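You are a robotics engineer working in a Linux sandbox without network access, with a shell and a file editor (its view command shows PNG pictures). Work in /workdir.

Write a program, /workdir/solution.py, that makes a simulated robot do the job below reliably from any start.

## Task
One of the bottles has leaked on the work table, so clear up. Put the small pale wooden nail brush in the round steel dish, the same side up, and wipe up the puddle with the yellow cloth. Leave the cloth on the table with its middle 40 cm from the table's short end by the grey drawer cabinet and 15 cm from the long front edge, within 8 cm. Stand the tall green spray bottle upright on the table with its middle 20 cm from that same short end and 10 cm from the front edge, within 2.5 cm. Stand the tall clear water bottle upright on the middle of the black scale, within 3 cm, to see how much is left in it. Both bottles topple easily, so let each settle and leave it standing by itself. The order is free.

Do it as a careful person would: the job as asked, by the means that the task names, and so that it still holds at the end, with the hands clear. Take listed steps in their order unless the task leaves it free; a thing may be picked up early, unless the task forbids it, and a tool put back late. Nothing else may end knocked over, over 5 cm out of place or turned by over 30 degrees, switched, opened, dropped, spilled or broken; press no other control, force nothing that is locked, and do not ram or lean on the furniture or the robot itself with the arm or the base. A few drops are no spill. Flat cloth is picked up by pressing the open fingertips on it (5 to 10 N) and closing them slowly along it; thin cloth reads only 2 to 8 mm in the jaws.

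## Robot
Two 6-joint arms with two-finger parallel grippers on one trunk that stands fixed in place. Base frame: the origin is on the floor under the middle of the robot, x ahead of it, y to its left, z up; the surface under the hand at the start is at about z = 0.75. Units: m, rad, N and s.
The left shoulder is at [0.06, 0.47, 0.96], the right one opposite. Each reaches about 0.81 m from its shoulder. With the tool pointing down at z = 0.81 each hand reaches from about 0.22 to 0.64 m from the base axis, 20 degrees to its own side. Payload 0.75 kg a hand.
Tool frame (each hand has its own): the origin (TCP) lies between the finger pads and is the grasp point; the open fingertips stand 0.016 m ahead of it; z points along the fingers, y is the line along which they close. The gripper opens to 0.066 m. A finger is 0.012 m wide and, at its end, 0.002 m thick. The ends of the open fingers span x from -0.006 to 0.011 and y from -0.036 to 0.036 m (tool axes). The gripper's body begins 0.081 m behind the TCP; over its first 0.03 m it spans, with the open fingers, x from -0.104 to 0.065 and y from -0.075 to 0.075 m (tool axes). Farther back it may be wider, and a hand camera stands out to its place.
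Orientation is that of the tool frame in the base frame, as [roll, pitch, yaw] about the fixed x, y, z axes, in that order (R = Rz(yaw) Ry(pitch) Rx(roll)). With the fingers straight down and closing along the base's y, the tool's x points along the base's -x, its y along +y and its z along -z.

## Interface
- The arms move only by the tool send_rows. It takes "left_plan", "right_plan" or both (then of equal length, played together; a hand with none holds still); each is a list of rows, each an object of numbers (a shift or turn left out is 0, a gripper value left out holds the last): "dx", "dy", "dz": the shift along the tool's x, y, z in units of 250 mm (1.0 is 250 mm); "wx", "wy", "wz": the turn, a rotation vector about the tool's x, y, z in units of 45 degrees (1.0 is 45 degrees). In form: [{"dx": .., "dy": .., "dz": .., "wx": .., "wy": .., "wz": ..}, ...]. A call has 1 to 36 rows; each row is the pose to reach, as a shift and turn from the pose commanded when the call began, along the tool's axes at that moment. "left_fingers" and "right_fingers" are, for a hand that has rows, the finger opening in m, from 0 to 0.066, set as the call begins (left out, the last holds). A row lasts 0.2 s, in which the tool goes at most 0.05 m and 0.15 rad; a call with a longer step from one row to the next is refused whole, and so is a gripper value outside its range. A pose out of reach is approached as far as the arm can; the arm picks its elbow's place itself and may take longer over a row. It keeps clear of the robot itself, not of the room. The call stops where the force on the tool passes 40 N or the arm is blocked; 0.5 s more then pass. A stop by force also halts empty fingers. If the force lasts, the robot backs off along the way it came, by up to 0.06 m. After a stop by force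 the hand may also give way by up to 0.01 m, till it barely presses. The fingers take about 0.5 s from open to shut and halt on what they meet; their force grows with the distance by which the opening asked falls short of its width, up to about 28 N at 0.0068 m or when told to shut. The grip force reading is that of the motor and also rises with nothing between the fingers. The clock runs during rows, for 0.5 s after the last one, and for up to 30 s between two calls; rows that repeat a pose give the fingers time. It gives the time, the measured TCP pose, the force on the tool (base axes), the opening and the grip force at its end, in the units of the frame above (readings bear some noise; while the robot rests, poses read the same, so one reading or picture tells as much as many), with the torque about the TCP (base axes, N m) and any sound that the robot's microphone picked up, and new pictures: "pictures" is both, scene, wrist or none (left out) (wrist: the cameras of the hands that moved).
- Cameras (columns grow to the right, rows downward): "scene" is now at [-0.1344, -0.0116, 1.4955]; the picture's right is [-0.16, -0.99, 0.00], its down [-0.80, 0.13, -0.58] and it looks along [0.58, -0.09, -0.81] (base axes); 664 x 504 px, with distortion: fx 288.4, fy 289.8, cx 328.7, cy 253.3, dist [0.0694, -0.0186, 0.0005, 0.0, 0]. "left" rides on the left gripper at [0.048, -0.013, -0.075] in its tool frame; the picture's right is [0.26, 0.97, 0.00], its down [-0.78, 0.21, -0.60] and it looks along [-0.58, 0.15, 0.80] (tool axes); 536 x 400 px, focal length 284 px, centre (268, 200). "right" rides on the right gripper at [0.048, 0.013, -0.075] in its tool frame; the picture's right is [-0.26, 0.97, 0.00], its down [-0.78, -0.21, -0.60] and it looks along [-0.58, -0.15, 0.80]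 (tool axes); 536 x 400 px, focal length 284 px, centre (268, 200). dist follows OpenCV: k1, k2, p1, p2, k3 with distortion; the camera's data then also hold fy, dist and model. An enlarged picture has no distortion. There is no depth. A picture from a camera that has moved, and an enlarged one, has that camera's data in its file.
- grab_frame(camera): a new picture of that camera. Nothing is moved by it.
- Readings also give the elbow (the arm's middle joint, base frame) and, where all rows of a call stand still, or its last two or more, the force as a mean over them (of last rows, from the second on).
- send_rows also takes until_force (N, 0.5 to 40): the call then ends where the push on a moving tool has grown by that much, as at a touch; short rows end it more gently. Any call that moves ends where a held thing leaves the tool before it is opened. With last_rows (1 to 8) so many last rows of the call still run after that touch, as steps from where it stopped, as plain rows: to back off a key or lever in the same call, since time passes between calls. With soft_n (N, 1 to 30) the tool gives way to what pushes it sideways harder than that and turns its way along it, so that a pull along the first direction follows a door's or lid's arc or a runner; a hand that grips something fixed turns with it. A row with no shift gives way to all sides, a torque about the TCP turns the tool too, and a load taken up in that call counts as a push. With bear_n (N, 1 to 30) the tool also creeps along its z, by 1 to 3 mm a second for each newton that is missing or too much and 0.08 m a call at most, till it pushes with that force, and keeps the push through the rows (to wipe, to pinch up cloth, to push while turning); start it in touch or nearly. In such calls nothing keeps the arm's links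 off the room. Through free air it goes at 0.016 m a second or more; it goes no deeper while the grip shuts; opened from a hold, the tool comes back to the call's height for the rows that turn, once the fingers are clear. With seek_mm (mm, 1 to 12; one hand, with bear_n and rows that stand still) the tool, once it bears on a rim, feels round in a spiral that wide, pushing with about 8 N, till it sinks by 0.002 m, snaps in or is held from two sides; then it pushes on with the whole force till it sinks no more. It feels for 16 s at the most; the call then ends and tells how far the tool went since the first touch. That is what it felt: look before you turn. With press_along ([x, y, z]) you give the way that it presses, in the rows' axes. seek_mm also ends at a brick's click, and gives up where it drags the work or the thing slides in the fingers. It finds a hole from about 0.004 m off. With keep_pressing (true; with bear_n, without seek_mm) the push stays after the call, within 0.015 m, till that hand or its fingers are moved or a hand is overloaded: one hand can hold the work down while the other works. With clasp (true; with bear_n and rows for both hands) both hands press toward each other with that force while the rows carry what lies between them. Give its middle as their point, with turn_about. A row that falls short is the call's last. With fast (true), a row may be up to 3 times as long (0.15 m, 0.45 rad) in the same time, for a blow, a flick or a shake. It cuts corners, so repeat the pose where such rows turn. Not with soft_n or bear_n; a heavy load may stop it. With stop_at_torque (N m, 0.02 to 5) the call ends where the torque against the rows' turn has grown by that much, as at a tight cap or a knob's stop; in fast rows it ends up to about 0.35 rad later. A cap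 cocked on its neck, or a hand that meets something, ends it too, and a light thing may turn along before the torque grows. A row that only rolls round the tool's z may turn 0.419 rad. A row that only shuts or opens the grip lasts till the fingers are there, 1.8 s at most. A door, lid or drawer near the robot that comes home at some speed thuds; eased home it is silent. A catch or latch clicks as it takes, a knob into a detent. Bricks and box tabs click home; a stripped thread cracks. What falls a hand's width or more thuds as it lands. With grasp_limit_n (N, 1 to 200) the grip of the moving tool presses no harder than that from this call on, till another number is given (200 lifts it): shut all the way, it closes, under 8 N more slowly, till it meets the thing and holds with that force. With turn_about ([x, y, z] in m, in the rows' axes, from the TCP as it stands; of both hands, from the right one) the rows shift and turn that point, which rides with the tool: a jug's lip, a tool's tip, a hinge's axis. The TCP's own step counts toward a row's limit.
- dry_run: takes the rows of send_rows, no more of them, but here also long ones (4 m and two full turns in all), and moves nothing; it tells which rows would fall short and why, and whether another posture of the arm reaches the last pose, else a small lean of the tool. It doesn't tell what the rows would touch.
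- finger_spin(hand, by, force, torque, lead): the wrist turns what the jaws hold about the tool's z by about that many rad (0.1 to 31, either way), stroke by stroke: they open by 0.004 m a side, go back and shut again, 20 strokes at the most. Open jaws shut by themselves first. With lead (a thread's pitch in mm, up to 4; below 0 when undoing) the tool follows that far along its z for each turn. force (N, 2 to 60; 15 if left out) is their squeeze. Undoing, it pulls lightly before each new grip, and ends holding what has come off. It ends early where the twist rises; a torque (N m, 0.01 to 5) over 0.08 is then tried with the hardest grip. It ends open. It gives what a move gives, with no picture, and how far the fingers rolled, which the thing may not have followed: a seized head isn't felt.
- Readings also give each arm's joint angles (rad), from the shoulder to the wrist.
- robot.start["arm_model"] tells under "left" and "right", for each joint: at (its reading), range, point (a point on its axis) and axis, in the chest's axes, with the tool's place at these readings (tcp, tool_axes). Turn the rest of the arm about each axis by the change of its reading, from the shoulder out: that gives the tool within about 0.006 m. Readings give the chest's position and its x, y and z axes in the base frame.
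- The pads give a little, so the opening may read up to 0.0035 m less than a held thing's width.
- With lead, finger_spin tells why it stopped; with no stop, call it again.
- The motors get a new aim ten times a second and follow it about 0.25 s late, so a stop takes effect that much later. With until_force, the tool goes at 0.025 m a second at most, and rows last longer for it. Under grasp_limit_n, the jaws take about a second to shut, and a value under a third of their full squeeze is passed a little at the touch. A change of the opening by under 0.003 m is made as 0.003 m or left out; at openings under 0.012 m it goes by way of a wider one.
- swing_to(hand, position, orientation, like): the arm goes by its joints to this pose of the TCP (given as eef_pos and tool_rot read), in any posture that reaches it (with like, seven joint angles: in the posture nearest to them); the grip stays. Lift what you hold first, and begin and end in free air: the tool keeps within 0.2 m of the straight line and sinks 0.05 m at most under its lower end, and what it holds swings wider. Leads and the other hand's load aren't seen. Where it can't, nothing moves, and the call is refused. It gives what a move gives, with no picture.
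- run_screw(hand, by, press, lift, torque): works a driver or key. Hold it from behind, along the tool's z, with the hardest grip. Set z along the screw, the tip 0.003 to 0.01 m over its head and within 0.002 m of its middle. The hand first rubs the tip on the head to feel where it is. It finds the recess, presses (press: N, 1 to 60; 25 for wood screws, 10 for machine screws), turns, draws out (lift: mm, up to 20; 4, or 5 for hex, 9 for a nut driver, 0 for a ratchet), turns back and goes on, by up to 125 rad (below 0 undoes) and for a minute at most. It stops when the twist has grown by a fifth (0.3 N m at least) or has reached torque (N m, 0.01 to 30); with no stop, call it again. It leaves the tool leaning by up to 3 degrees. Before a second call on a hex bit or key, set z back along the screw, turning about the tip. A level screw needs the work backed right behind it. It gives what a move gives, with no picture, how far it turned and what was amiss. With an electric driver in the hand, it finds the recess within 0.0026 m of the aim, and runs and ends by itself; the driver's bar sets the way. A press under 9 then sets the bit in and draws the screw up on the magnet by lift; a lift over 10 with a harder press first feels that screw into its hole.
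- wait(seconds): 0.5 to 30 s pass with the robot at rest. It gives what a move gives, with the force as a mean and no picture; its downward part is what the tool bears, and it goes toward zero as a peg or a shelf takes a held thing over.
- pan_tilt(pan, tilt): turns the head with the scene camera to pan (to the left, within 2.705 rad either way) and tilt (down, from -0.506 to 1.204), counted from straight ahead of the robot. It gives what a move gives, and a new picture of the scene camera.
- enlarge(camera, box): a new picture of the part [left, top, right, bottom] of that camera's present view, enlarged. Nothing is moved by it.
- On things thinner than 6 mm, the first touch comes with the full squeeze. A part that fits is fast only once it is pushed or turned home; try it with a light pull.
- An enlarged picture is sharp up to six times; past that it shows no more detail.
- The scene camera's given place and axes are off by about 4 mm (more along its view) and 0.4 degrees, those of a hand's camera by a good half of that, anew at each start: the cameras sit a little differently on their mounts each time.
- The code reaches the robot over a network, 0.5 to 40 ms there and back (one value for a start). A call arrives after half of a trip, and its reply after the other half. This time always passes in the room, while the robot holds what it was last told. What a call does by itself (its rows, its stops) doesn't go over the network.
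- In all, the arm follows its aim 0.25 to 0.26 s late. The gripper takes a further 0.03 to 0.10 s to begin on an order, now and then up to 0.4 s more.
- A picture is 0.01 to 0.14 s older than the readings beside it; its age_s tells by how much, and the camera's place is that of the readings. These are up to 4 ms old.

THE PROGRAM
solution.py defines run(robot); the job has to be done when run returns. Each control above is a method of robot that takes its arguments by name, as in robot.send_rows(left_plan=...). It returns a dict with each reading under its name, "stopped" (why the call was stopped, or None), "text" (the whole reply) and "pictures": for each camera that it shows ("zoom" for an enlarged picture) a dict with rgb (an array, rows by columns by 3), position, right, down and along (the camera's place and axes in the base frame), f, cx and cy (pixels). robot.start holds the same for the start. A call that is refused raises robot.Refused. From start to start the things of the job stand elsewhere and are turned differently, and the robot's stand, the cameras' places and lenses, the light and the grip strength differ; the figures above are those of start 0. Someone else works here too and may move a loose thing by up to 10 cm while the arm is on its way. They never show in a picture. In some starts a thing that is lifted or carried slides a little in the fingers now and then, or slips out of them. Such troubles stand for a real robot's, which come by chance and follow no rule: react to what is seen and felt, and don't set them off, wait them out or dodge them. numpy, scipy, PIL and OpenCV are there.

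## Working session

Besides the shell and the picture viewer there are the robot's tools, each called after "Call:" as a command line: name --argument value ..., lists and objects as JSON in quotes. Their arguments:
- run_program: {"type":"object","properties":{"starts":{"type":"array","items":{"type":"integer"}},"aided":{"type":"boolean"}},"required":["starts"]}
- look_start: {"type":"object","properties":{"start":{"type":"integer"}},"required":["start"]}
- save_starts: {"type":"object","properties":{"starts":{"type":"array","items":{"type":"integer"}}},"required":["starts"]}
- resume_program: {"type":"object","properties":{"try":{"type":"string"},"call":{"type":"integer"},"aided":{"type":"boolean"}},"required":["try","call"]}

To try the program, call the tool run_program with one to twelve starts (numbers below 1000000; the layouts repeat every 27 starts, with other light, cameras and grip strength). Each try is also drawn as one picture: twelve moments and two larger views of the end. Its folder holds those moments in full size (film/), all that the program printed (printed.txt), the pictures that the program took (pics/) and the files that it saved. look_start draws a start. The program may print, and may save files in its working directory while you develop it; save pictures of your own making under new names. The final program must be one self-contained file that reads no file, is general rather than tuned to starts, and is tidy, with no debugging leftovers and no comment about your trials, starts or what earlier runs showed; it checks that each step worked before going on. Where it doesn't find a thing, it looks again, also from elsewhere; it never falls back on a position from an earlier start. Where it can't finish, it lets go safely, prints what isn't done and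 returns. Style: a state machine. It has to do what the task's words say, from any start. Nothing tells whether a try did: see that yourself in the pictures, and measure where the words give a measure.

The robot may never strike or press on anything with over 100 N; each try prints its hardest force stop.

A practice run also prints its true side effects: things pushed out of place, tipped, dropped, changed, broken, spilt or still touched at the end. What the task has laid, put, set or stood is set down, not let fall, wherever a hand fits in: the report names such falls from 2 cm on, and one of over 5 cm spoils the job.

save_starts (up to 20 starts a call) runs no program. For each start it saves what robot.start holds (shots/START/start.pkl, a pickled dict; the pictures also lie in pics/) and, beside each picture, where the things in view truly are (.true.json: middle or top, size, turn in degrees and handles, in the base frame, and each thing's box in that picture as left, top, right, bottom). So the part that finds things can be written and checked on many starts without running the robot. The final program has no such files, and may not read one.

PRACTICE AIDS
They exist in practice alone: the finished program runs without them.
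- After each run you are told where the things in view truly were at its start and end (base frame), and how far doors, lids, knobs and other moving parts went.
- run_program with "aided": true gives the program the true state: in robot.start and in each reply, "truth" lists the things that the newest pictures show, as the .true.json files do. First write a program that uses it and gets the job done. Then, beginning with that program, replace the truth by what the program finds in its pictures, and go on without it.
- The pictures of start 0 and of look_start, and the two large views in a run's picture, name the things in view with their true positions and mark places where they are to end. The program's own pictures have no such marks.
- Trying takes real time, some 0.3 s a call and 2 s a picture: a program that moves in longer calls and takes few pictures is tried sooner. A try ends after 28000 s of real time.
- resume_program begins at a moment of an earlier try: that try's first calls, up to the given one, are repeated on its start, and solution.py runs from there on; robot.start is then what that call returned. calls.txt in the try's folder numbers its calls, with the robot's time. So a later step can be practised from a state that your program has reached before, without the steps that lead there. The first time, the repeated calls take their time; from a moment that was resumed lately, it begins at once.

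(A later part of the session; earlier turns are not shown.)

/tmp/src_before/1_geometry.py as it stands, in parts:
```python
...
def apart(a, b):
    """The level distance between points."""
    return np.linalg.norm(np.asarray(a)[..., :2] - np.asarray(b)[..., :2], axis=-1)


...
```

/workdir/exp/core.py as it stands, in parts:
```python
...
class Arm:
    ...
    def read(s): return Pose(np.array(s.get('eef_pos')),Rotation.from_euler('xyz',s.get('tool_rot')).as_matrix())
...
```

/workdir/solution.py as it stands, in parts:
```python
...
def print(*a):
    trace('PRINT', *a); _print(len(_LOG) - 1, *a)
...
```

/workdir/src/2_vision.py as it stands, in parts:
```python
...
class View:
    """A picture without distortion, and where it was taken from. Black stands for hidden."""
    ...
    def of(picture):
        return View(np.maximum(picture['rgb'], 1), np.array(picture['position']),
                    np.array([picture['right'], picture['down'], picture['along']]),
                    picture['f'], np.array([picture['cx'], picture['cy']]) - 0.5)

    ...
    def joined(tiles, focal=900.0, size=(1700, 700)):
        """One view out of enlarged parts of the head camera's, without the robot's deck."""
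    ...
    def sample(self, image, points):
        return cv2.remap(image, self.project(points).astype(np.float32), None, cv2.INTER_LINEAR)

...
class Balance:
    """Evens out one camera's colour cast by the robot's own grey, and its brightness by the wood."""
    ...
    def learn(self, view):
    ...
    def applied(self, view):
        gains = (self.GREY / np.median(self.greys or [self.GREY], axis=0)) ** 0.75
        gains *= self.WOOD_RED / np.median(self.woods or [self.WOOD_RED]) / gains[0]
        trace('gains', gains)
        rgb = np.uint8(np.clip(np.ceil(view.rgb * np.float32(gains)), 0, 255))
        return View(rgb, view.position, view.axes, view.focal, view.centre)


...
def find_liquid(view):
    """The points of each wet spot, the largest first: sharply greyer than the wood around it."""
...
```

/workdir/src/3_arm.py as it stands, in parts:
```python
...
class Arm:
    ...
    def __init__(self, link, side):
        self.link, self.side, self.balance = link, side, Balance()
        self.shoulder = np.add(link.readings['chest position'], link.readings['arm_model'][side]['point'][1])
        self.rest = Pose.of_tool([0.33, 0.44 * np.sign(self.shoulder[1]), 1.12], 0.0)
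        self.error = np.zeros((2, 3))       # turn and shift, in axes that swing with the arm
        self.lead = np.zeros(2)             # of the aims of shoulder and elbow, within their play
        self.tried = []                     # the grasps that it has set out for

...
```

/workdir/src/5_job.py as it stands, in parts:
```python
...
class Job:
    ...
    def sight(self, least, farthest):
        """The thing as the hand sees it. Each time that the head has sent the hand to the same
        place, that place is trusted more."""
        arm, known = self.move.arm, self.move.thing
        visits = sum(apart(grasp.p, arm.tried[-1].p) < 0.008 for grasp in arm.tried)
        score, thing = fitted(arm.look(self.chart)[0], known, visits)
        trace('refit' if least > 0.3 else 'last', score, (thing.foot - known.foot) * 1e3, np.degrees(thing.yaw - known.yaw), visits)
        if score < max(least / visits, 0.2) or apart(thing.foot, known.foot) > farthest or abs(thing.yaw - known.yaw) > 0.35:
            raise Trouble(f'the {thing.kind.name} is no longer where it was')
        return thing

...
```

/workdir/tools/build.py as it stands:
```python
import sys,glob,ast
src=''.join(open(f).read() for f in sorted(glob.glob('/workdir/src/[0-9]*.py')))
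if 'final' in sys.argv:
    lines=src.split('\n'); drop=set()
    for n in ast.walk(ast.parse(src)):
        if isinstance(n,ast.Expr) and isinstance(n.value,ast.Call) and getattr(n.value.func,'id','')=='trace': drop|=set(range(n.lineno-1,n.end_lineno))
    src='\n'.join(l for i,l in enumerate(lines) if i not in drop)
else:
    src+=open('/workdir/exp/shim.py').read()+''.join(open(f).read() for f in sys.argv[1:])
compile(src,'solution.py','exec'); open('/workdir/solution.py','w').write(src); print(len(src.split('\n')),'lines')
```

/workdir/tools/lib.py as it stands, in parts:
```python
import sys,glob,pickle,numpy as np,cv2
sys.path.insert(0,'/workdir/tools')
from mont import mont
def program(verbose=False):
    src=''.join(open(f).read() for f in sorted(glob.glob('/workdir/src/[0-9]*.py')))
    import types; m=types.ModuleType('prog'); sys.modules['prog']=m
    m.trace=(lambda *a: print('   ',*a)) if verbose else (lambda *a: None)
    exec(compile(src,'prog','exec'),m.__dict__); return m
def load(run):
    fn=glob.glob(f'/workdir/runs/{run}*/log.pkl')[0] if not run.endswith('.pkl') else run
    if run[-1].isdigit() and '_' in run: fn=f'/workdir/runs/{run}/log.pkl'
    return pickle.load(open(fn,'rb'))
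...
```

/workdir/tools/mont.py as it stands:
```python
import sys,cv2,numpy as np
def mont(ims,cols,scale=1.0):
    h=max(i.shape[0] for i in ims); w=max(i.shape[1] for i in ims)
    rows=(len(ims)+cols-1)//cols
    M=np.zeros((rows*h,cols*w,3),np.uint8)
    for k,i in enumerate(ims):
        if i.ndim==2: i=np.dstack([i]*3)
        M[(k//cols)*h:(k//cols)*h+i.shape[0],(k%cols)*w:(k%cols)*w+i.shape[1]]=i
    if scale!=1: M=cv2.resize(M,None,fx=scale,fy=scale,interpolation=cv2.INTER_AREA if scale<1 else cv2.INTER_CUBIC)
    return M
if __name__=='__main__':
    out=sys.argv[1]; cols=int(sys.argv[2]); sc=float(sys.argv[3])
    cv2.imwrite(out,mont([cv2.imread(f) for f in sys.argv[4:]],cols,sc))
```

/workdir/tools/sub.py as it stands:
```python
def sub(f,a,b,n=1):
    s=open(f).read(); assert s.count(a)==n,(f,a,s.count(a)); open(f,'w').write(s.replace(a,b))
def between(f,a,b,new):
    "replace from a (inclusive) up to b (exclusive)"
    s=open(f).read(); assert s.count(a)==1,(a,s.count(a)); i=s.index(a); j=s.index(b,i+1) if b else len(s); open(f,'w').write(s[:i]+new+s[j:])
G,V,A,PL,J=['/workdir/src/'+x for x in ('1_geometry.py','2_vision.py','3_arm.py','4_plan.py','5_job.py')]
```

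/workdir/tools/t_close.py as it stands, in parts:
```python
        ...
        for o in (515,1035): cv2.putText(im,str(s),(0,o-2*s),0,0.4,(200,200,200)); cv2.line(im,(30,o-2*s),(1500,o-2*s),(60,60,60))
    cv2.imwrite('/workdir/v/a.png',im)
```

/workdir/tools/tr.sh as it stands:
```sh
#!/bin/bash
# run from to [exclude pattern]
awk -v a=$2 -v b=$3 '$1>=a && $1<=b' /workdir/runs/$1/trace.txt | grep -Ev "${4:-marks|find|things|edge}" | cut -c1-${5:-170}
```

Call:
run_program --starts '[558,562,563,564,565,566,570]' --aided true

```text
start 558: the program ran to its end; ended at 383 s after 362 calls; force stops 0; side effects: none; picture: runs/024_start558/film.png
truly, at the start (base frame, m): soot brush middle [0.396, 0.21, 0.767], turned -160.0 degrees; dish top [0.5, 0.388, 0.764], turned -46.0 degrees; yellow wiping cloth middle [0.598, 0.178, 0.751], its own corners [[0.509, 0.271, 0.751], [0.504, 0.094, 0.752], [0.681, 0.087, 0.751], [0.687, 0.264, 0.751]], 100% lying open; work table front strip top [0.35, -0.09, 0.75], turned -90.0 degrees; surface cleaner middle [0.406, 0.113, 0.862], turned 0.0 degrees; water bottle middle [0.39, -0.13, 0.856], turned -90.0 degrees; kitchen scale pan top [0.378, -0.29, 0.768], turned -90.0 degrees; surface cleaner trigger middle [0.375, 0.113, 0.93], turned to -0.0 degrees (shut 0.0, open 20.0); lid middle [0.39, -0.13, 0.96], turned -90.0 degrees; steel parts dish middle [0.5, 0.388, 0.771], turned -46.0 degrees; aluminium block middle [0.534, 0.043, 0.76], turned -63.0 degrees; aluminium block middle [0.522, -0.025, 0.76], turned -101.0 degrees; steel tag middle [0.527, -0.117, 0.755], turned -99.0 degrees; kitchen scale middle [0.36, -0.29, 0.759], turned -90.0 degrees; steel tag middle [0.527, -0.183, 0.755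], turned -84.0 degrees; brass disc middle [0.577, -0.107, 0.755], turned -90.0 degrees
truly, at the end (base frame, m): soot brush middle [0.503, 0.389, 0.781], turned -163.0 degrees; dish top [0.5, 0.388, 0.764], turned -46.0 degrees; yellow wiping cloth middle [0.358, 0.032, 0.761], its own corners [[0.37, 0.038, 0.751], [0.339, 0.062, 0.756], [0.384, 0.042, 0.752], [0.298, 0.031, 0.753]], 27% lying open; work table front strip top [0.35, -0.09, 0.75], turned -90.0 degrees; surface cleaner middle [0.325, 0.272, 0.862], turned -30.0 degrees; water bottle middle [0.374, -0.29, 0.874], turned -90.0 degrees; lid middle [0.374, -0.29, 0.978], turned -90.0 degrees; surface cleaner trigger middle [0.298, 0.287, 0.93], turned to -0.0 degrees (shut 0.0, open 20.0); tray side clamp middle [0.39, -0.685, 0.976], slid to 0.0 (shut 0.0, open 0.064); kitchen scale tare button middle [0.274, -0.345, 0.769], slid to -0.0 (shut 0.0, open 0.002); kitchen scale middle [0.36, -0.29, 0.759], turned -90.0 degrees; steel parts dish middle [0.5, 0.388, 0.771], turned -46.0 degrees
truly, parts that move: surface cleaner trigger turns from 0 (shut) to 20 (open) degrees: -0 at the start, -0 to -0 on the way, -0 at the end; tray side clamp slides from 0 (shut) to 64 (open) mm: 0 at the start, 0 to 0 on the way, 0 at the end; kitchen scale tare button slides from 0 (shut) to 2 (open) mm: -0 at the start, -0 to -0 on the way, -0 at the end; bath start button slides from 0 (shut) to 2 (open) mm: -0 at the start, -0 to -0 on the way, -0 at the end; bath lid turns from 0 (shut) to 100 (open) degrees: -0 at the start, -0 to -0 on the way, -0 at the end
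146 carry: the brush has slid in the fingers
168 approach: the brush is no longer where it was
362 The job is done.

start 562: the program ran to its end; ended at 288 s after 300 calls; force stops 0; side effects: none; picture: runs/024_start562/film.png
truly, at the start (base frame, m): soot brush middle [0.299, 0.185, 0.767], turned 116.0 degrees; dish top [0.532, 0.394, 0.764], turned -154.0 degrees; yellow wiping cloth middle [0.548, 0.178, 0.751], its own corners [[0.459, 0.271, 0.751], [0.454, 0.094, 0.752], [0.631, 0.087, 0.751], [0.637, 0.264, 0.751]], 100% lying open; work table front strip top [0.3, -0.09, 0.75], turned -90.0 degrees; surface cleaner middle [0.381, 0.091, 0.862], turned 0.0 degrees; water bottle middle [0.34, -0.13, 0.856], turned -90.0 degrees; kitchen scale pan top [0.328, -0.29, 0.768], turned -90.0 degrees; lid middle [0.34, -0.13, 0.96], turned -90.0 degrees; surface cleaner trigger middle [0.35, 0.091, 0.93], turned to -0.0 degrees (shut 0.0, open 20.0); aluminium block middle [0.472, -0.025, 0.76], turned -101.0 degrees; aluminium block middle [0.484, 0.043, 0.76], turned -63.0 degrees; steel tag middle [0.477, -0.117, 0.755], turned -99.0 degrees; brass disc middle [0.527, -0.107, 0.755], turned -90.0 degrees; steel tag middle [0.477, -0.183, 0.755], turned -84.0 degrees; steel parts dish middle [0.532, 0.394, 0.771], turned -154.0 degrees; brass disc middle [0.553, -0.137, 0.755], turned -90.0 degrees
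truly, at the end (base frame, m): soot brush middle [0.531, 0.394, 0.781], turned 136.0 degrees; dish top [0.532, 0.394, 0.764], turned -154.0 degrees; yellow wiping cloth middle [0.317, 0.077, 0.762], its own corners [[0.267, 0.108, 0.753], [0.272, 0.024, 0.751], [0.378, 0.04, 0.751], [0.309, 0.107, 0.757]], 39% lying open; work table front strip top [0.3, -0.09, 0.75], turned -90.0 degrees; surface cleaner middle [0.273, 0.275, 0.862], turned 1.0 degrees; water bottle middle [0.321, -0.289, 0.874], turned -92.0 degrees; lid middle [0.321, -0.289, 0.978], turned -92.0 degrees; surface cleaner trigger middle [0.242, 0.274, 0.93], turned to -0.0 degrees (shut 0.0, open 20.0); tray side clamp middle [0.341, -0.685, 0.976], slid to 0.0 (shut 0.0, open 0.064); kitchen scale tare button middle [0.224, -0.345, 0.769], slid to -0.0 (shut 0.0, open 0.002); kitchen scale middle [0.31, -0.29, 0.759], turned -90.0 degrees; steel parts dish middle [0.532, 0.394, 0.771], turned -154.0 degrees; laptop middle [0.57, -0.475, 0.759], turned -90.0 degrees; steel tag middle [0.477, -0.249, 0.755], turned -73.0 degrees
truly, parts that move: surface cleaner trigger turns from 0 (shut) to 20 (open) degrees: -0 at the start, -0 to -0 on the way, -0 at the end; tray side clamp slides from 0 (shut) to 64 (open) mm: 0 at the start, 0 to 0 on the way, 0 at the end; kitchen scale tare button slides from 0 (shut) to 2 (open) mm: -0 at the start, -0 to -0 on the way, -0 at the end; bath start button slides from 0 (shut) to 2 (open) mm: -0 at the start, -0 to -0 on the way, -0 at the end; bath lid turns from 0 (shut) to 100 (open) degrees: -0 at the start, -0 to -0 on the way, -0 at the end
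100 carry: the brush has slid in the fingers
300 The job is done.

start 563: the program ran to its end; ended at 285 s after 298 calls; force stops 0; side effects: none; picture: runs/024_start563/film.png
truly, at the start (base frame, m): soot brush middle [0.428, 0.252, 0.767], turned -12.0 degrees; dish top [0.669, 0.41, 0.764], turned 98.0 degrees; yellow wiping cloth middle [0.648, 0.178, 0.751], its own corners [[0.559, 0.271, 0.751], [0.554, 0.094, 0.752], [0.731, 0.087, 0.751], [0.737, 0.264, 0.751]], 100% lying open; work table front strip top [0.4, -0.09, 0.75], turned -90.0 degrees; surface cleaner middle [0.494, 0.084, 0.862], turned 0.0 degrees; water bottle middle [0.44, -0.13, 0.856], turned -90.0 degrees; kitchen scale pan top [0.428, -0.29, 0.768], turned -90.0 degrees; lid middle [0.44, -0.13, 0.96], turned -90.0 degrees; surface cleaner trigger middle [0.463, 0.084, 0.93], turned to -0.0 degrees (shut 0.0, open 20.0); kitchen scale middle [0.41, -0.29, 0.759], turned -90.0 degrees; kitchen scale tare button middle [0.324, -0.345, 0.769], slid to -0.0 (shut 0.0, open 0.002); aluminium block middle [0.572, -0.025, 0.76], turned -101.0 degrees; steel tag middle [0.577, -0.117, 0.755], turned -99.0 degrees; aluminium block middle [0.584, 0.043, 0.76], turned -63.0 degrees; steel tag middle [0.577, -0.183, 0.755], turned -84.0 degrees; steel parts dish middle [0.669, 0.41, 0.771], turned 98.0 degrees
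truly, at the end (base frame, m): soot brush middle [0.669, 0.405, 0.781], turned -10.0 degrees; dish top [0.669, 0.41, 0.764], turned 98.0 degrees; yellow wiping cloth middle [0.423, 0.082, 0.761], its own corners [[0.382, 0.074, 0.753], [0.432, 0.034, 0.754], [0.454, 0.092, 0.751], [0.396, 0.089, 0.752]], 25% lying open; work table front strip top [0.4, -0.09, 0.75], turned -90.0 degrees; surface cleaner middle [0.379, 0.265, 0.862], turned 1.0 degrees; water bottle middle [0.42, -0.296, 0.874], turned -91.0 degrees; kitchen scale pan top [0.428, -0.29, 0.768], turned -90.0 degrees; lid middle [0.42, -0.296, 0.978], turned -91.0 degrees; surface cleaner trigger middle [0.348, 0.264, 0.93], turned to -0.0 degrees (shut 0.0, open 20.0); tray side clamp middle [0.44, -0.685, 0.976], slid to 0.0 (shut 0.0, open 0.064); kitchen scale tare button middle [0.324, -0.345, 0.769], slid to -0.0 (shut 0.0, open 0.002); kitchen scale middle [0.41, -0.29, 0.759], turned -90.0 degrees
truly, parts that move: surface cleaner trigger turns from 0 (shut) to 20 (open) degrees: -0 at the start, -0 to -0 on the way, -0 at the end; kitchen scale tare button slides from 0 (shut) to 2 (open) mm: -0 at the start, -0 to -0 on the way, -0 at the end; tray side clamp slides from 0 (shut) to 64 (open) mm: 0 at the start, 0 to 0 on the way, 0 at the end; bath start button slides from 0 (shut) to 2 (open) mm: -0 at the start, -0 to -0 on the way, -0 at the end; bath lid turns from 0 (shut) to 100 (open) degrees: -0 at the start, -0 to -0 on the way, -0 at the end; top drawer slides from 0 (shut) to 315 (open) mm: 0 at the start, 0 to 0 on the way, 0 at the end
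174 carry: the spray bottle has slid in the fingers
245 carry: the spray bottle has slid in the fingers
298 The job is done.

start 564: the program ran to its end; ended at 426 s after 445 calls; force stops 0; side effects: none; picture: runs/024_start564/film.png
truly, at the start (base frame, m): soot brush middle [0.52, 0.074, 0.767], turned 99.0 degrees; dish top [0.696, 0.408, 0.764], turned 11.0 degrees; yellow wiping cloth middle [0.648, 0.178, 0.751], its own corners [[0.559, 0.271, 0.751], [0.554, 0.094, 0.752], [0.731, 0.087, 0.751], [0.737, 0.264, 0.751]], 100% lying open; work table front strip top [0.4, -0.09, 0.75], turned -90.0 degrees; surface cleaner middle [0.42, -0.057, 0.862], turned 0.0 degrees; water bottle middle [0.44, -0.13, 0.856], turned -90.0 degrees; kitchen scale pan top [0.428, -0.29, 0.768], turned -90.0 degrees; surface cleaner trigger middle [0.389, -0.057, 0.93], turned to -0.0 degrees (shut 0.0, open 20.0); lid middle [0.44, -0.13, 0.96], turned -90.0 degrees; kitchen scale middle [0.41, -0.29, 0.759], turned -90.0 degrees; kitchen scale tare button middle [0.324, -0.345, 0.769], slid to -0.0 (shut 0.0, open 0.002); aluminium block middle [0.572, -0.025, 0.76], turned -101.0 degrees; steel tag middle [0.577, -0.117, 0.755], turned -99.0 degrees
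truly, at the end (base frame, m): soot brush middle [0.695, 0.41, 0.781], turned 172.0 degrees; dish top [0.696, 0.408, 0.764], turned 11.0 degrees; yellow wiping cloth middle [0.428, 0.074, 0.76], its own corners [[0.372, 0.033, 0.754], [0.424, 0.045, 0.765], [0.449, 0.046, 0.751], [0.389, 0.095, 0.751]], 29% lying open; work table front strip top [0.4, -0.09, 0.75], turned -90.0 degrees; surface cleaner middle [0.378, 0.269, 0.862], turned 100.0 degrees; water bottle middle [0.424, -0.293, 0.874], turned -108.0 degrees; kitchen scale pan top [0.428, -0.29, 0.768], turned -90.0 degrees; lid middle [0.424, -0.293, 0.978], turned -108.0 degrees; surface cleaner trigger middle [0.383, 0.238, 0.93], turned to -0.0 degrees (shut 0.0, open 20.0); tray side clamp middle [0.441, -0.685, 0.976], slid to 0.0 (shut 0.0, open 0.064); kitchen scale tare button middle [0.324, -0.345, 0.769], slid to -0.0 (shut 0.0, open 0.002); kitchen scale middle [0.41, -0.29, 0.759], turned -90.0 degrees
truly, parts that move: surface cleaner trigger turns from 0 (shut) to 20 (open) degrees: -0 at the start, -0 to -0 on the way, -0 at the end; kitchen scale tare button slides from 0 (shut) to 2 (open) mm: -0 at the start, -0 to -0 on the way, -0 at the end; tray side clamp slides from 0 (shut) to 64 (open) mm: 0 at the start, 0 to 0 on the way, 0 at the end; bath start button slides from 0 (shut) to 2 (open) mm: -0 at the start, -0 to -0 on the way, -0 at the end; bath lid turns from 0 (shut) to 100 (open) degrees: -0 at the start, -0 to -0 on the way, -0 at the end; top drawer slides from 0 (shut) to 315 (open) mm: 0 at the start, 0 to 0 on the way, 0 at the end
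206 carry: the spray bottle has slid in the fingers
445 The job is done.

start 565: the program ran to its end; ended at 291 s after 302 calls; force stops 0; side effects: none; picture: runs/024_start565/film.png
truly, at the start (base frame, m): soot brush middle [0.357, 0.288, 0.767], turned 175.0 degrees; dish top [0.578, 0.386, 0.764], turned -65.0 degrees; yellow wiping cloth middle [0.598, 0.178, 0.751], its own corners [[0.509, 0.271, 0.751], [0.504, 0.094, 0.752], [0.681, 0.087, 0.751], [0.687, 0.264, 0.751]], 100% lying open; work table front strip top [0.35, -0.09, 0.75], turned -90.0 degrees; surface cleaner middle [0.419, -0.013, 0.862], turned 0.0 degrees; water bottle middle [0.39, -0.13, 0.856], turned -90.0 degrees; kitchen scale pan top [0.378, -0.29, 0.768], turned -90.0 degrees; lid middle [0.39, -0.13, 0.96], turned -90.0 degrees; surface cleaner trigger middle [0.388, -0.013, 0.93], turned to -0.0 degrees (shut 0.0, open 20.0); aluminium block middle [0.522, -0.025, 0.76], turned -101.0 degrees; kitchen scale middle [0.36, -0.29, 0.759], turned -90.0 degrees; steel tag middle [0.527, -0.117, 0.755], turned -99.0 degrees; aluminium block middle [0.534, 0.043, 0.76], turned -63.0 degrees; steel tag middle [0.527, -0.183, 0.755], turned -84.0 degrees; kitchen scale tare button middle [0.274, -0.345, 0.769], slid to -0.0 (shut 0.0, open 0.002); brass disc middle [0.577, -0.107, 0.755], turned -90.0 degrees
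truly, at the end (base frame, m): soot brush middle [0.575, 0.383, 0.781], turned 176.0 degrees; dish top [0.578, 0.386, 0.764], turned -65.0 degrees; yellow wiping cloth middle [0.364, 0.086, 0.762], its own corners [[0.348, 0.122, 0.751], [0.334, 0.039, 0.751], [0.417, 0.041, 0.754], [0.346, 0.107, 0.751]], 24% lying open; work table front strip top [0.35, -0.09, 0.75], turned -90.0 degrees; surface cleaner middle [0.327, 0.265, 0.862], turned 106.0 degrees; water bottle middle [0.378, -0.29, 0.874], turned -90.0 degrees; kitchen scale pan top [0.378, -0.29, 0.768], turned -90.0 degrees; lid middle [0.378, -0.29, 0.978], turned -90.0 degrees; surface cleaner trigger middle [0.335, 0.236, 0.93], turned to -0.0 degrees (shut 0.0, open 20.0); tray side clamp middle [0.391, -0.685, 0.976], slid to 0.0 (shut 0.0, open 0.064); kitchen scale tare button middle [0.274, -0.345, 0.769], slid to -0.0 (shut 0.0, open 0.002); kitchen scale middle [0.36, -0.29, 0.759], turned -90.0 degrees; steel parts dish middle [0.578, 0.386, 0.771], turned -65.0 degrees
truly, parts that move: surface cleaner trigger turns from 0 (shut) to 20 (open) degrees: -0 at the start, -0 to -0 on the way, -0 at the end; kitchen scale tare button slides from 0 (shut) to 2 (open) mm: -0 at the start, -0 to -0 on the way, -0 at the end; tray side clamp slides from 0 (shut) to 64 (open) mm: 0 at the start, 0 to 0 on the way, 0 at the end; bath start button slides from 0 (shut) to 2 (open) mm: -0 at the start, -0 to -0 on the way, -0 at the end; bath lid turns from 0 (shut) to 100 (open) degrees: -0 at the start, -0 to -0 on the way, -0 at the end
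302 The job is done.

start 566: the program ran to its end; ended at 263 s after 267 calls; force stops 0; side effects: none; picture: runs/024_start566/film.png
truly, at the start (base frame, m): soot brush middle [0.383, 0.302, 0.767], turned -18.0 degrees; dish top [0.486, 0.46, 0.764], turned 95.0 degrees; yellow wiping cloth middle [0.598, 0.228, 0.751], its own corners [[0.509, 0.321, 0.751], [0.504, 0.144, 0.752], [0.681, 0.137, 0.751], [0.687, 0.314, 0.751]], 100% lying open; work table front strip top [0.35, -0.04, 0.75], turned -90.0 degrees; surface cleaner middle [0.419, 0.084, 0.862], turned 0.0 degrees; water bottle middle [0.39, -0.08, 0.856], turned -90.0 degrees; kitchen scale pan top [0.378, -0.24, 0.768], turned -90.0 degrees; surface cleaner trigger middle [0.388, 0.084, 0.93], turned to -0.0 degrees (shut 0.0, open 20.0); lid middle [0.39, -0.08, 0.96], turned -90.0 degrees; aluminium block middle [0.522, 0.025, 0.76], turned -101.0 degrees; steel tag middle [0.527, -0.067, 0.755], turned -99.0 degrees; aluminium block middle [0.534, 0.093, 0.76], turned -63.0 degrees; steel tag middle [0.527, -0.133, 0.755], turned -84.0 degrees; brass disc middle [0.577, -0.057, 0.755], turned -90.0 degrees; kitchen scale middle [0.36, -0.24, 0.759], turned -90.0 degrees; tray of blanks middle [0.575, -0.135, 0.757], turned -90.0 degrees
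truly, at the end (base frame, m): soot brush middle [0.487, 0.455, 0.781], turned -18.0 degrees; dish top [0.486, 0.46, 0.764], turned 95.0 degrees; yellow wiping cloth middle [0.362, 0.116, 0.762], its own corners [[0.318, 0.169, 0.751], [0.331, 0.065, 0.754], [0.415, 0.092, 0.753], [0.356, 0.127, 0.752]], 38% lying open; work table front strip top [0.35, -0.04, 0.75], turned -90.0 degrees; surface cleaner middle [0.324, 0.321, 0.862], turned 0.0 degrees; water bottle middle [0.372, -0.241, 0.874], turned -91.0 degrees; surface cleaner trigger middle [0.294, 0.321, 0.93], turned to -0.0 degrees (shut 0.0, open 20.0); tray side clamp middle [0.39, -0.635, 0.976], slid to 0.0 (shut 0.0, open 0.064); lid middle [0.372, -0.241, 0.978], turned -91.0 degrees; steel parts dish middle [0.486, 0.46, 0.771], turned 95.0 degrees; kitchen scale tare button middle [0.274, -0.295, 0.769], slid to -0.0 (shut 0.0, open 0.002); kitchen scale middle [0.36, -0.24, 0.759], turned -90.0 degrees; laptop tray middle [0.432, -0.838, 0.985], turned to -0.0 degrees (shut 0.0, open 40.0)
truly, parts that move: surface cleaner trigger turns from 0 (shut) to 20 (open) degrees: -0 at the start, -0 to -0 on the way, -0 at the end; kitchen scale tare button slides from 0 (shut) to 2 (open) mm: -0 at the start, -0 to -0 on the way, -0 at the end; tray side clamp slides from 0 (shut) to 64 (open) mm: 0 at the start, 0 to 0 on the way, 0 at the end; laptop tray turns from 0 (shut) to 40 (open) degrees: -0 at the start, -0 to -0 on the way, -0 at the end; bath start button slides from 0 (shut) to 2 (open) mm: -0 at the start, -0 to -0 on the way, -0 at the end; bath lid turns from 0 (shut) to 100 (open) degrees: -0 at the start, -0 to -0 on the way, -0 at the end
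267 The job is done.

start 570: the program ran to its end; ended at 337 s after 359 calls; force stops 0; side effects: none; picture: runs/024_start570/film.png
truly, at the start (base frame, m): soot brush middle [0.425, 0.109, 0.767], turned 48.0 degrees; dish top [0.64, 0.318, 0.764], turned 3.0 degrees; yellow wiping cloth middle [0.598, 0.128, 0.751], its own corners [[0.509, 0.221, 0.751], [0.504, 0.044, 0.752], [0.681, 0.037, 0.751], [0.687, 0.214, 0.751]], 100% lying open; work table front strip top [0.35, -0.14, 0.75], turned -90.0 degrees; surface cleaner middle [0.28, -0.148, 0.862], turned 0.0 degrees; water bottle middle [0.39, -0.18, 0.856], turned -90.0 degrees; kitchen scale pan top [0.378, -0.34, 0.768], turned -90.0 degrees; lid middle [0.39, -0.18, 0.96], turned -90.0 degrees; surface cleaner trigger middle [0.25, -0.148, 0.93], turned to -0.0 degrees (shut 0.0, open 20.0); aluminium block middle [0.522, -0.075, 0.76], turned -101.0 degrees; steel tag middle [0.527, -0.167, 0.755], turned -99.0 degrees; kitchen scale middle [0.36, -0.34, 0.759], turned -90.0 degrees; steel tag middle [0.527, -0.233, 0.755], turned -84.0 degrees; aluminium block middle [0.534, -0.007, 0.76], turned -63.0 degrees; brass disc middle [0.577, -0.157, 0.755], turned -90.0 degrees; kitchen scale tare button middle [0.274, -0.395, 0.769], slid to -0.0 (shut 0.0, open 0.002)
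truly, at the end (base frame, m): soot brush middle [0.644, 0.311, 0.781], turned -4.0 degrees; dish top [0.64, 0.318, 0.764], turned 3.0 degrees; yellow wiping cloth middle [0.351, 0.027, 0.761], its own corners [[0.39, 0.055, 0.751], [0.32, 0.03, 0.751], [0.34, -0.025, 0.757], [0.35, 0.054, 0.751]], 30% lying open; work table front strip top [0.35, -0.14, 0.75], turned -90.0 degrees; surface cleaner middle [0.316, 0.224, 0.862], turned 102.0 degrees; water bottle middle [0.371, -0.342, 0.874], turned -90.0 degrees; lid middle [0.371, -0.342, 0.978], turned -90.0 degrees; surface cleaner trigger middle [0.322, 0.194, 0.93], turned to -0.0 degrees (shut 0.0, open 20.0); tray side clamp middle [0.39, -0.735, 0.976], slid to 0.0 (shut 0.0, open 0.064); kitchen scale tare button middle [0.274, -0.395, 0.769], slid to -0.0 (shut 0.0, open 0.002); kitchen scale middle [0.36, -0.34, 0.759], turned -90.0 degrees
truly, parts that move: surface cleaner trigger turns from 0 (shut) to 20 (open) degrees: -0 at the start, -0 to -0 on the way, -0 at the end; kitchen scale tare button slides from 0 (shut) to 2 (open) mm: -0 at the start, -0 to -0 on the way, -0 at the end; tray side clamp slides from 0 (shut) to 64 (open) mm: 0 at the start, 0 to 0 on the way, 0 at the end; bath start button slides from 0 (shut) to 2 (open) mm: -0 at the start, -0 to -0 on the way, -0 at the end; bath lid turns from 0 (shut) to 100 (open) degrees: -0 at the start, -0 to -0 on the way, -0 at the end
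359 The job is done.
```

```bash
cd /workdir; python tools/slides.py 024 | cut -c1-200; tools/tr.sh 024_start558 136 172 "marks|find|edge|gains|uncovered|look " 200 | cut -c1-170
```

```text
558 25 water r 0.00 +1/-0/0/0 +2/-1/0/0 +1/-1/0/1 +1/-0/0/1 +3/-1/0/0 +3/0/0/1 +4/-0/0/1 
558 88 surfa l 0.30 -1/-0/0/1 +3/-1/0/1 +0/2/3/0 +1/2/3/0 -0/3/3/0 
558 141 soot  l 0.00 -0/3/12/22 -> recover
558 192 soot  l 0.00 -2/-0/0/0 -2/-1/0/1 -2/0/0/0 -2/-1/0/0 -3/-1/0/0 -4/-1/0/0 -3/-1/0/1 
558 252 surfa l 0.30 -4/1/0/1 +6/0/0/2 +4/1/0/1 +5/0/0/2 +6/1/0/2 +5/1/0/1 +6/1/0/1 +6/1/0/2 +7/1/0/2 +7/2/0/2 
562 26 water r 0.00 -0/-2/0/0 +2/-1/0/0 +2/-2/0/1 +2/-2/0/1 +2/-1/0/1 +4/-1/0/1 +4/-1/0/1 
562 90 soot  l 0.30 +2/15/13/0 +3/14/13/0 -> recover
562 125 soot  l 0.30 +1/1/0/0 -1/1/0/1 -0/1/0/0 +2/1/0/1 -1/1/0/0 -1/1/0/0 +1/1/0/0 -1/3/0/0 -1/2/0/0 -1/2/0/0 -0/2/0/0 
562 205 surfa l 0.00 -0/-0/0/1 +2/-0/0/0 +3/0/0/0 +4/1/0/0 +4/-0/0/1 +6/4/4/0 +6/4/4/0 +6/3/4/1 
563 24 water r 0.00 +1/-1/0/1 +1/-1/0/2 +1/-2/0/1 +2/-1/0/1 +2/-1/0/1 +2/-3/0/1 +3/-2/0/1 
563 87 soot  l 0.30 -2/-0/0/0 -1/0/0/0 -1/1/0/0 -1/0/0/0 -2/1/0/0 -2/1/0/1 +0/6/6/1 -0/6/6/1 -1/5/5/0 -1/6/6/1 -1/6/6/1 
563 168 surfa l 0.55 -3/10/15/1 -> recover
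563 199 surfa l 0.45 -3/2/0/1 -2/1/0/1 +1/2/0/0 +1/2/0/0 +2/2/0/0 +4/2/0/0 +4/6/4/1 +5/5/5/1 +6/7/7/0 -> recover
564 28 water r 0.00 +2/0/0/0 -0/-1/0/0 +0/0/0/0 +1/0/0/1 +2/1/0/1 +3/1/0/0 +4/-1/0/0 
564 91 soot  l 0.45 -1/-0/0/1 -0/0/0/1 +1/-0/0/1 +1/-0/0/1 +1/1/0/1 +0/1/0/0 +0/0/0/0 +0/1/0/1 -0/1/0/1 -0/1/0/1 +1/2/0/0 -1/2/0/1 -1/2/0/0 +0/2/0/1 
564 189 surfa r 0.30 +2/-3/0/1 +3/-3/0/0 +3/4/7/1 -> recover
564 231 surfa r 0.15 -0/1/0/0 +2/0/0/0 +4/3/0/0 +4/2/0/1 +5/1/0/1 
564 283 surfa r 0.30 +0/-2/0/1 -1/2/0/0 -0/-0/0/0 -2/-1/0/0 -1/-1/0/0 
564 337 surfa l 0.30 -1/0/0/0 +0/0/0/0 +1/-0/0/1 +3/-1/0/0 +3/-1/0/0 +4/-2/0/1 +4/-2/0/0 +5/-2/0/0 +5/-1/0/0 +6/-1/0/1 +6/-0/0/1 
565 23 water r 0.00 +1/1/0/0 +1/0/0/0 +1/-0/0/0 +2/-1/0/0 +3/1/0/1 +3/1/0/1 +3/-1/0/1 
565 86 soot  l 0.00 -2/-0/0/0 -2/-0/0/1 -3/0/0/0 -1/1/-1/1 -0/-0/-1/1 -0/0/0/1 -1/0/-1/1 -1/0/0/1 -2/0/0/1 
565 160 surfa r 0.55 -2/-1/0/1 +0/-1/0/1 +8/-2/0/1 +1/-2/0/0 +0/-2/0/1 
565 211 surfa l 0.00 -2/0/0/1 *+1/0/0/0 -0/0/0/0 +2/1/0/0 +3/1/0/1 +3/1/0/1 +3/2/0/1 +4/1/0/1 
566 24 water r 0.00 +1/-1/0/0 +4/-0/0/0 +0/-1/0/1 +2/-1/0/0 +3/-0/0/0 +3/-1/0/0 +4/-1/0/0 
566 88 soot  l 0.00 +0/1/0/0 -2/-0/0/1 +1/1/0/1 -2/1/0/1 -2/1/0/0 -2/0/0/1 -2/1/0/1 -2/1/0/1 
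566 157 surfa l 0.15 -1/1/0/1 +1/-0/0/1 +2/1/0/1 +3/0/0/1 +4/1/0/1 +4/1/0/0 +5/2/0/1 +6/-0/0/0 +7/0/0/1 +7/0/0/1 
570 25 water r 0.00 +0/0/0/1 +3/0/0/0 +0/-1/0/0 +2/-1/0/0 +3/-1/0/0 +3/-0/0/0 +3/-1/0/1 
570 89 soot  l 0.30 -3/1/0/1 +1/2/0/1 +1/2/0/0 +1/2/0/0 -0/1/-1/1 +0/1/0/1 +2/-0/0/1 +1/0/0/0 +2/0/0/0 +1/0/0/0 +0/1/0/0 
570 171 surfa r 0.00 -1/-3/0/1 -1/-1/0/1 -0/-3/0/1 -1/-2/0/1 -1/-2/0/1 -2/-2/0/1 
570 231 surfa l 0.55 +1/-0/0/0 +2/-0/0/1 +3/-0/0/0 +4/-1/0/1 +5/-1/0/1 +5/0/0/1 +6/0/0/1 +6/1/0/1 +7/-1/0/1 +7/0/0/1 +7/0/0/1 +7/0/0/1 
136 refit 0.752 [-0.2315  0.483   0.    ] -0.488 1
137 at left [0.3959 0.2107 0.7735] [-0.9159  0.8301 -1.5274] 0.056
137 state grasp
138 last 0.812 [-0.6044  0.64    0.    ] 1.016 1
139 TRUTH soot brush [0.394 0.213 0.767] -158.000 0 [0.75, 0.784]
139 at left [0.3937 0.2122 0.7706] [-2.2008  1.4983 -2.9   ] 0.034
140 at left [0.3937 0.2122 0.7706] [0. 0. 0.] 0.034
141 state carry
142 TRUTH soot brush [0.4   0.211 0.782] -161.000 22 [0.749, 0.816]
142 at left [0.3991 0.2103 0.7887] [ 0.4937 -0.1624 -0.3274] 0.034
146 slide 12.000 0.823
146 PRINT carry: the brush has slid in the fingers
146 state recover
147 TRUTH soot brush [0.407 0.206 0.78 ] -162.000 20 [0.748, 0.813]
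147 at left [0.4056 0.2059 0.7865] [ 6.5022 -4.3951 -2.2   ] 0.034
148 TRUTH soot brush [0.408 0.206 0.77 ] -161.000 4 [0.75, 0.79]
148 at left [0.4064 0.2053 0.774 ] [  0.8001  -0.5999 -12.5   ] 0.034
149 TRUTH soot brush [0.408 0.205 0.767] -161.000 0 [0.75, 0.784]
149 at left [0.4076 0.2044 0.7682] [ 1.2001 -0.8998 -5.8   ] 0.033
150 at left [0.4081 0.2041 0.768 ] [ 0.5003 -0.2993 -0.2   ] 0.033
151 at left [0.4076 0.2044 0.7661] [-0.5003  0.2993 -1.9   ] 0.044
152 at left [0.4086 0.2033 0.7663] [ 0.9988 -1.1027  0.2   ] 0.055
153 at left [0.4082 0.2039 0.8123] [ 1.3827 -0.7391  1.0553] 0.056
154 at left [0.379  0.2068 1.0512] [0.6227 1.3577 1.1726] 0.056
154 state survey
155 at left [0.3282 0.4421 1.1273] [-1.7624  2.1359  7.2726] 0.056
158 things {'scale': (array([ 0.3557, -0.2922,  0.75  ]), -0.22853595609532004), 'dish': (array([0.504, 0.388, 0.75 ]), 0.0), 'water bottle': (array([ 0.3718, -0.2946,  0
158 state choose
158 state approach
158 move brush left [0.4114 0.2053 0.775 ] 0.332 0.000 [0.504 0.388 0.789] 0.332 2 0.122
159 at left [0.3911 0.1967 1.0479] [-1.3855 -2.1493 -2.1274] 0.056
164 TRUTH soot brush [0.404 0.247 0.767] -161.000 0 [0.75, 0.784]
164 at left [0.3942 0.199  0.8377] [ 1.6944  0.2322 -2.3184] 0.056
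165 refit 0.877 [-3.8873 11.2042  0.    ] 0.304 1
166 TRUTH soot brush [0.402 0.265 0.767] -161.000 0 [0.75, 0.784]
166 at left [0.4064 0.2166 0.8142] [-1.0587  0.0242 -5.7834] 0.056
167 at left [0.4079 0.2177 0.8163] [ 0.4482  1.1411 -3.6834] 0.056
168 refit 0.000 [0. 0. 0.] 0.000 1
168 PRINT approach: the brush is no longer where it was
168 state recover
169 at left [0.4076 0.2177 0.8165] [-0.3007 -0.0017  0.2   ] 0.056
170 at left [0.4071 0.2183 0.816 ] [-0.4993  0.6018 -0.5   ] 0.056
171 at left [0.407  0.218  0.8607] [-0.164  -0.1061 -0.2995] 0.056
172 at left [0.3877 0.2109 1.05  ] [-0.9419  0.3233  0.0166] 0.056
172 state survey
```

```bash
cd /workdir && python tools/build.py final && awk 'length>120{print FILENAME": "FNR": "length}' solution.py; grep -n -i -E "trace|debug|truth|open\(|pickle|start [0-9]|todo" solution.py; python - <<'E'
import ast,re,collections
src=open('/workdir/solution.py').read(); t=ast.parse(src)
words=collections.Counter(re.findall(r'[A-Za-z_][A-Za-z_0-9]*',src))
defs=set()
for n in ast.walk(t):
    if isinstance(n,(ast.FunctionDef,ast.ClassDef)): defs.add(n.name)
    if isinstance(n,ast.Name) and isinstance(n.ctx,ast.Store): defs.add(n.id)
    if isinstance(n,ast.Attribute) and isinstance(n.ctx,ast.Store): defs.add(n.attr)
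    if isinstance(n,ast.alias): defs.add(n.asname or n.name)
print('used once:',[d for d in defs if words[d]<2])
for f in ast.walk(t):
    if isinstance(f,ast.FunctionDef):
        st={n.id for n in ast.walk(f) if isinstance(n,ast.Name) and isinstance(n.ctx,ast.Store)}|{a.arg for a in f.args.args}
        ld={n.id for n in ast.walk(f) if isinstance(n,ast.Name) and isinstance(n.ctx,ast.Load)}
        if st-ld-{'_'}: print(f.name,st-ld-{'_'})
for c in re.findall(r"^    '(\w+)': \[",src,re.M): print(c,src.count("'"+c+"'"),end='; ')
E
```

```text
1453 lines
solution.py: 1266: 125
used once: ['__call__']
yellow 3; orange 5; green 2; cream 3; white 2; pale 3; palish 2; yellowish 2; cloth 3; black 2; reddish 8; wood 6; 
```

```bash
cd /workdir && ls runs/024_start562 runs/024_start562/pics | head -30; ls runs/024_start562/pics | wc -l; head -12 runs/024_start562/calls.txt | cut -c1-200; cat exp/shim.py
```

```text
runs/024_start562:
calls.txt
film
film.png
log.pkl
pics
printed.txt
solution.py
trace.txt

runs/024_start562/pics:
000_left.json
000_left.png
000_right.json
000_right.png
000_scene.json
000_scene.png
005_scene.json
005_scene.png
006_zoom.json
006_zoom.png
007_zoom.json
007_zoom.png
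008_zoom.json
008_zoom.png
011_left.json
011_left.png
015_right.json
015_right.png
016_zoom.json
354
1 1.1 s send_rows
2 3.1 s send_rows
3 8.2 s send_rows
4 9.3 s pan_tilt
5 9.3 s enlarge
6 9.4 s enlarge
7 9.4 s enlarge
8 14.8 s send_rows
9 14.8 s grab_frame
10 20.0 s send_rows
11 22.7 s send_rows
12 22.8 s grab_frame


# ---- development shim
import pickle as _pickle, time as _time
_LOG, _TRACE, _T = [], [], {}
np.set_printoptions(precision=4, suppress=True, linewidth=250, legacy='1.25')
def trace(*a):
    open('trace.txt', 'a').write('%d %s\n' % (len(_LOG) - 1, ' '.join('%.3f' % x if isinstance(x, (float, np.floating)) else str(x) for x in a)))
def _packed(p):
    return {k: v for k, v in p.items() if k != 'rgb'} | {'jpg': cv2.imencode('.jpg', p['rgb'], [cv2.IMWRITE_JPEG_QUALITY, 95, cv2.IMWRITE_JPEG_SAMPLING_FACTOR, cv2.IMWRITE_JPEG_SAMPLING_FACTOR_444])[1]}
_call = Link.__call__
def _logged(self, control, **k):
    o = _call(self, control, **k)
    d = {a: b for a, b in o.items() if a != 'text'}
    d['pictures'] = {c: _packed(p) for c, p in o.get('pictures', {}).items()}
    _LOG.append((control, k, d))
    if o.get('stopped'): trace('STOPPED', o['stopped'])
    snd = [l for l in o.get('text', '').splitlines() if 'sound' in l.lower() or 'heard' in l.lower()]
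    if snd: trace('SOUND', snd)
    tr = o.get('truth')
    for t in (tr['things'] if isinstance(tr, dict) else tr or []):
        if t['name'] in ('soot brush', 'surface cleaner', 'water bottle', 'yellow wiping cloth', 'kitchen scale', 'dish'):
            c = np.array(t.get('centre', t.get('top')))
            if t['name'] not in _T or np.linalg.norm(c - _T[t['name']]) > 0.0025:
                _T[t['name']] = c; trace('TRUTH', t['name'], c, t.get('yaw'), t.get('tilt'), t.get('foot_top_z'))
    return o
Link.__call__ = _logged
_print = print
def print(*a):
    trace('PRINT', *a); _print(len(_LOG) - 1, *a)
def run(robot):
    _LOG.append(('start', {}, dict(robot.start))); t0 = _time.process_time()
    try:
        Job(robot).run()
    finally:
        import resource; trace('cpu', _time.process_time() - t0, 'rss MB', resource.getrusage(resource.RUSAGE_SELF).ru_maxrss // 1024)
        for e in _LOG:
            for p in e[2].get('pictures', {}).values():
                if 'rgb' in p: p['jpg'] = cv2.imencode('.jpg', p.pop('rgb'), [cv2.IMWRITE_JPEG_QUALITY, 97, cv2.IMWRITE_JPEG_SAMPLING_FACTOR, cv2.IMWRITE_JPEG_SAMPLING_FACTOR_444])[1]
        _pickle.dump(_LOG, open('log.pkl', 'wb'))
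```

```bash
cd /workdir && python - <<'E'
import sys; sys.path.insert(0,'tools')
from sub import *
sub(J,"""        if score < max(least / visits, 0.2) or apart(thing.foot, known.foot) > farthest or abs(thing.yaw - known.yaw) > 0.35:
""","""        elsewhere = apart(thing.foot, known.foot) > farthest or abs(thing.yaw - known.yaw) > 0.35
        if elsewhere or score < max(least / visits, 0.2):
""")
E
cat > tools/puddles.py <<'E'
# before / cloth held aside / end views of the puddle's place, from the pictures a try took
import sys,os,json,glob; sys.path.insert(0,'/workdir/tools')
from lib import *
P=program()
def view(fn):
    d=json.load(open(fn[:-4]+'.json')); d=d.get('camera',d) if isinstance(d.get('camera'),dict) else d
    return P.View.of(dict(rgb=cv2.imread(fn)[...,::-1].copy(),position=d['position'],right=d['right'],down=d['down'],along=d['along'],f=d['f'],cx=d['cx'],cy=d['cy']))
ims=[]
for run in sorted(r for r in os.listdir('/workdir/runs') if r[:3] in sys.argv[1:] or r in sys.argv[1:]):
    z=sorted(glob.glob(f'/workdir/runs/{run}/pics/*_zoom.png'),key=lambda f:int(os.path.basename(f).split('_')[0]))
    H=[P.View.joined([view(f) for f in z[i:i+3]]) for i in (0,len(z)-6,len(z)-3)]
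    B=P.Balance(); B.learn(view(sorted(glob.glob(f'/workdir/runs/{run}/pics/*_scene.png'))[1])); H=[B.applied(h) for h in H]
    s=P.find_liquid(H[0]); c=s[0].mean(axis=0) if s else np.array([0.29,0.05,0.75])
    g=c+np.stack(np.meshgrid(np.linspace(.1,-.1,170),np.linspace(.1,-.1,170),[0],indexing='ij'),-1)[:,:,0]
    im=np.hstack([h.sample(h.rgb,g)[...,::-1] for h in H]).copy(); cv2.putText(im,run[9:],(3,16),0,0.6,(255,255,0),2)
    ims.append(cv2.copyMakeBorder(im,2,2,4,4,cv2.BORDER_CONSTANT,value=(255,255,255)))
cv2.imwrite('/workdir/v/a.png',mont(ims,3,1.0))
E
cat runs/024_start562/pics/006_zoom.json | head -c 600; python tools/puddles.py 023 024
```

```text
{"position": [-0.1336, 0.0, 1.4953], "right": [-0.0001, -1.0, 0.0], "down": [-0.8138, 0.0001, -0.5812], "along": [0.5812, -0.0001, -0.8138], "f": 960.8, "cx": 770.3, "cy": 302.6, "age_s": 0.026}
```

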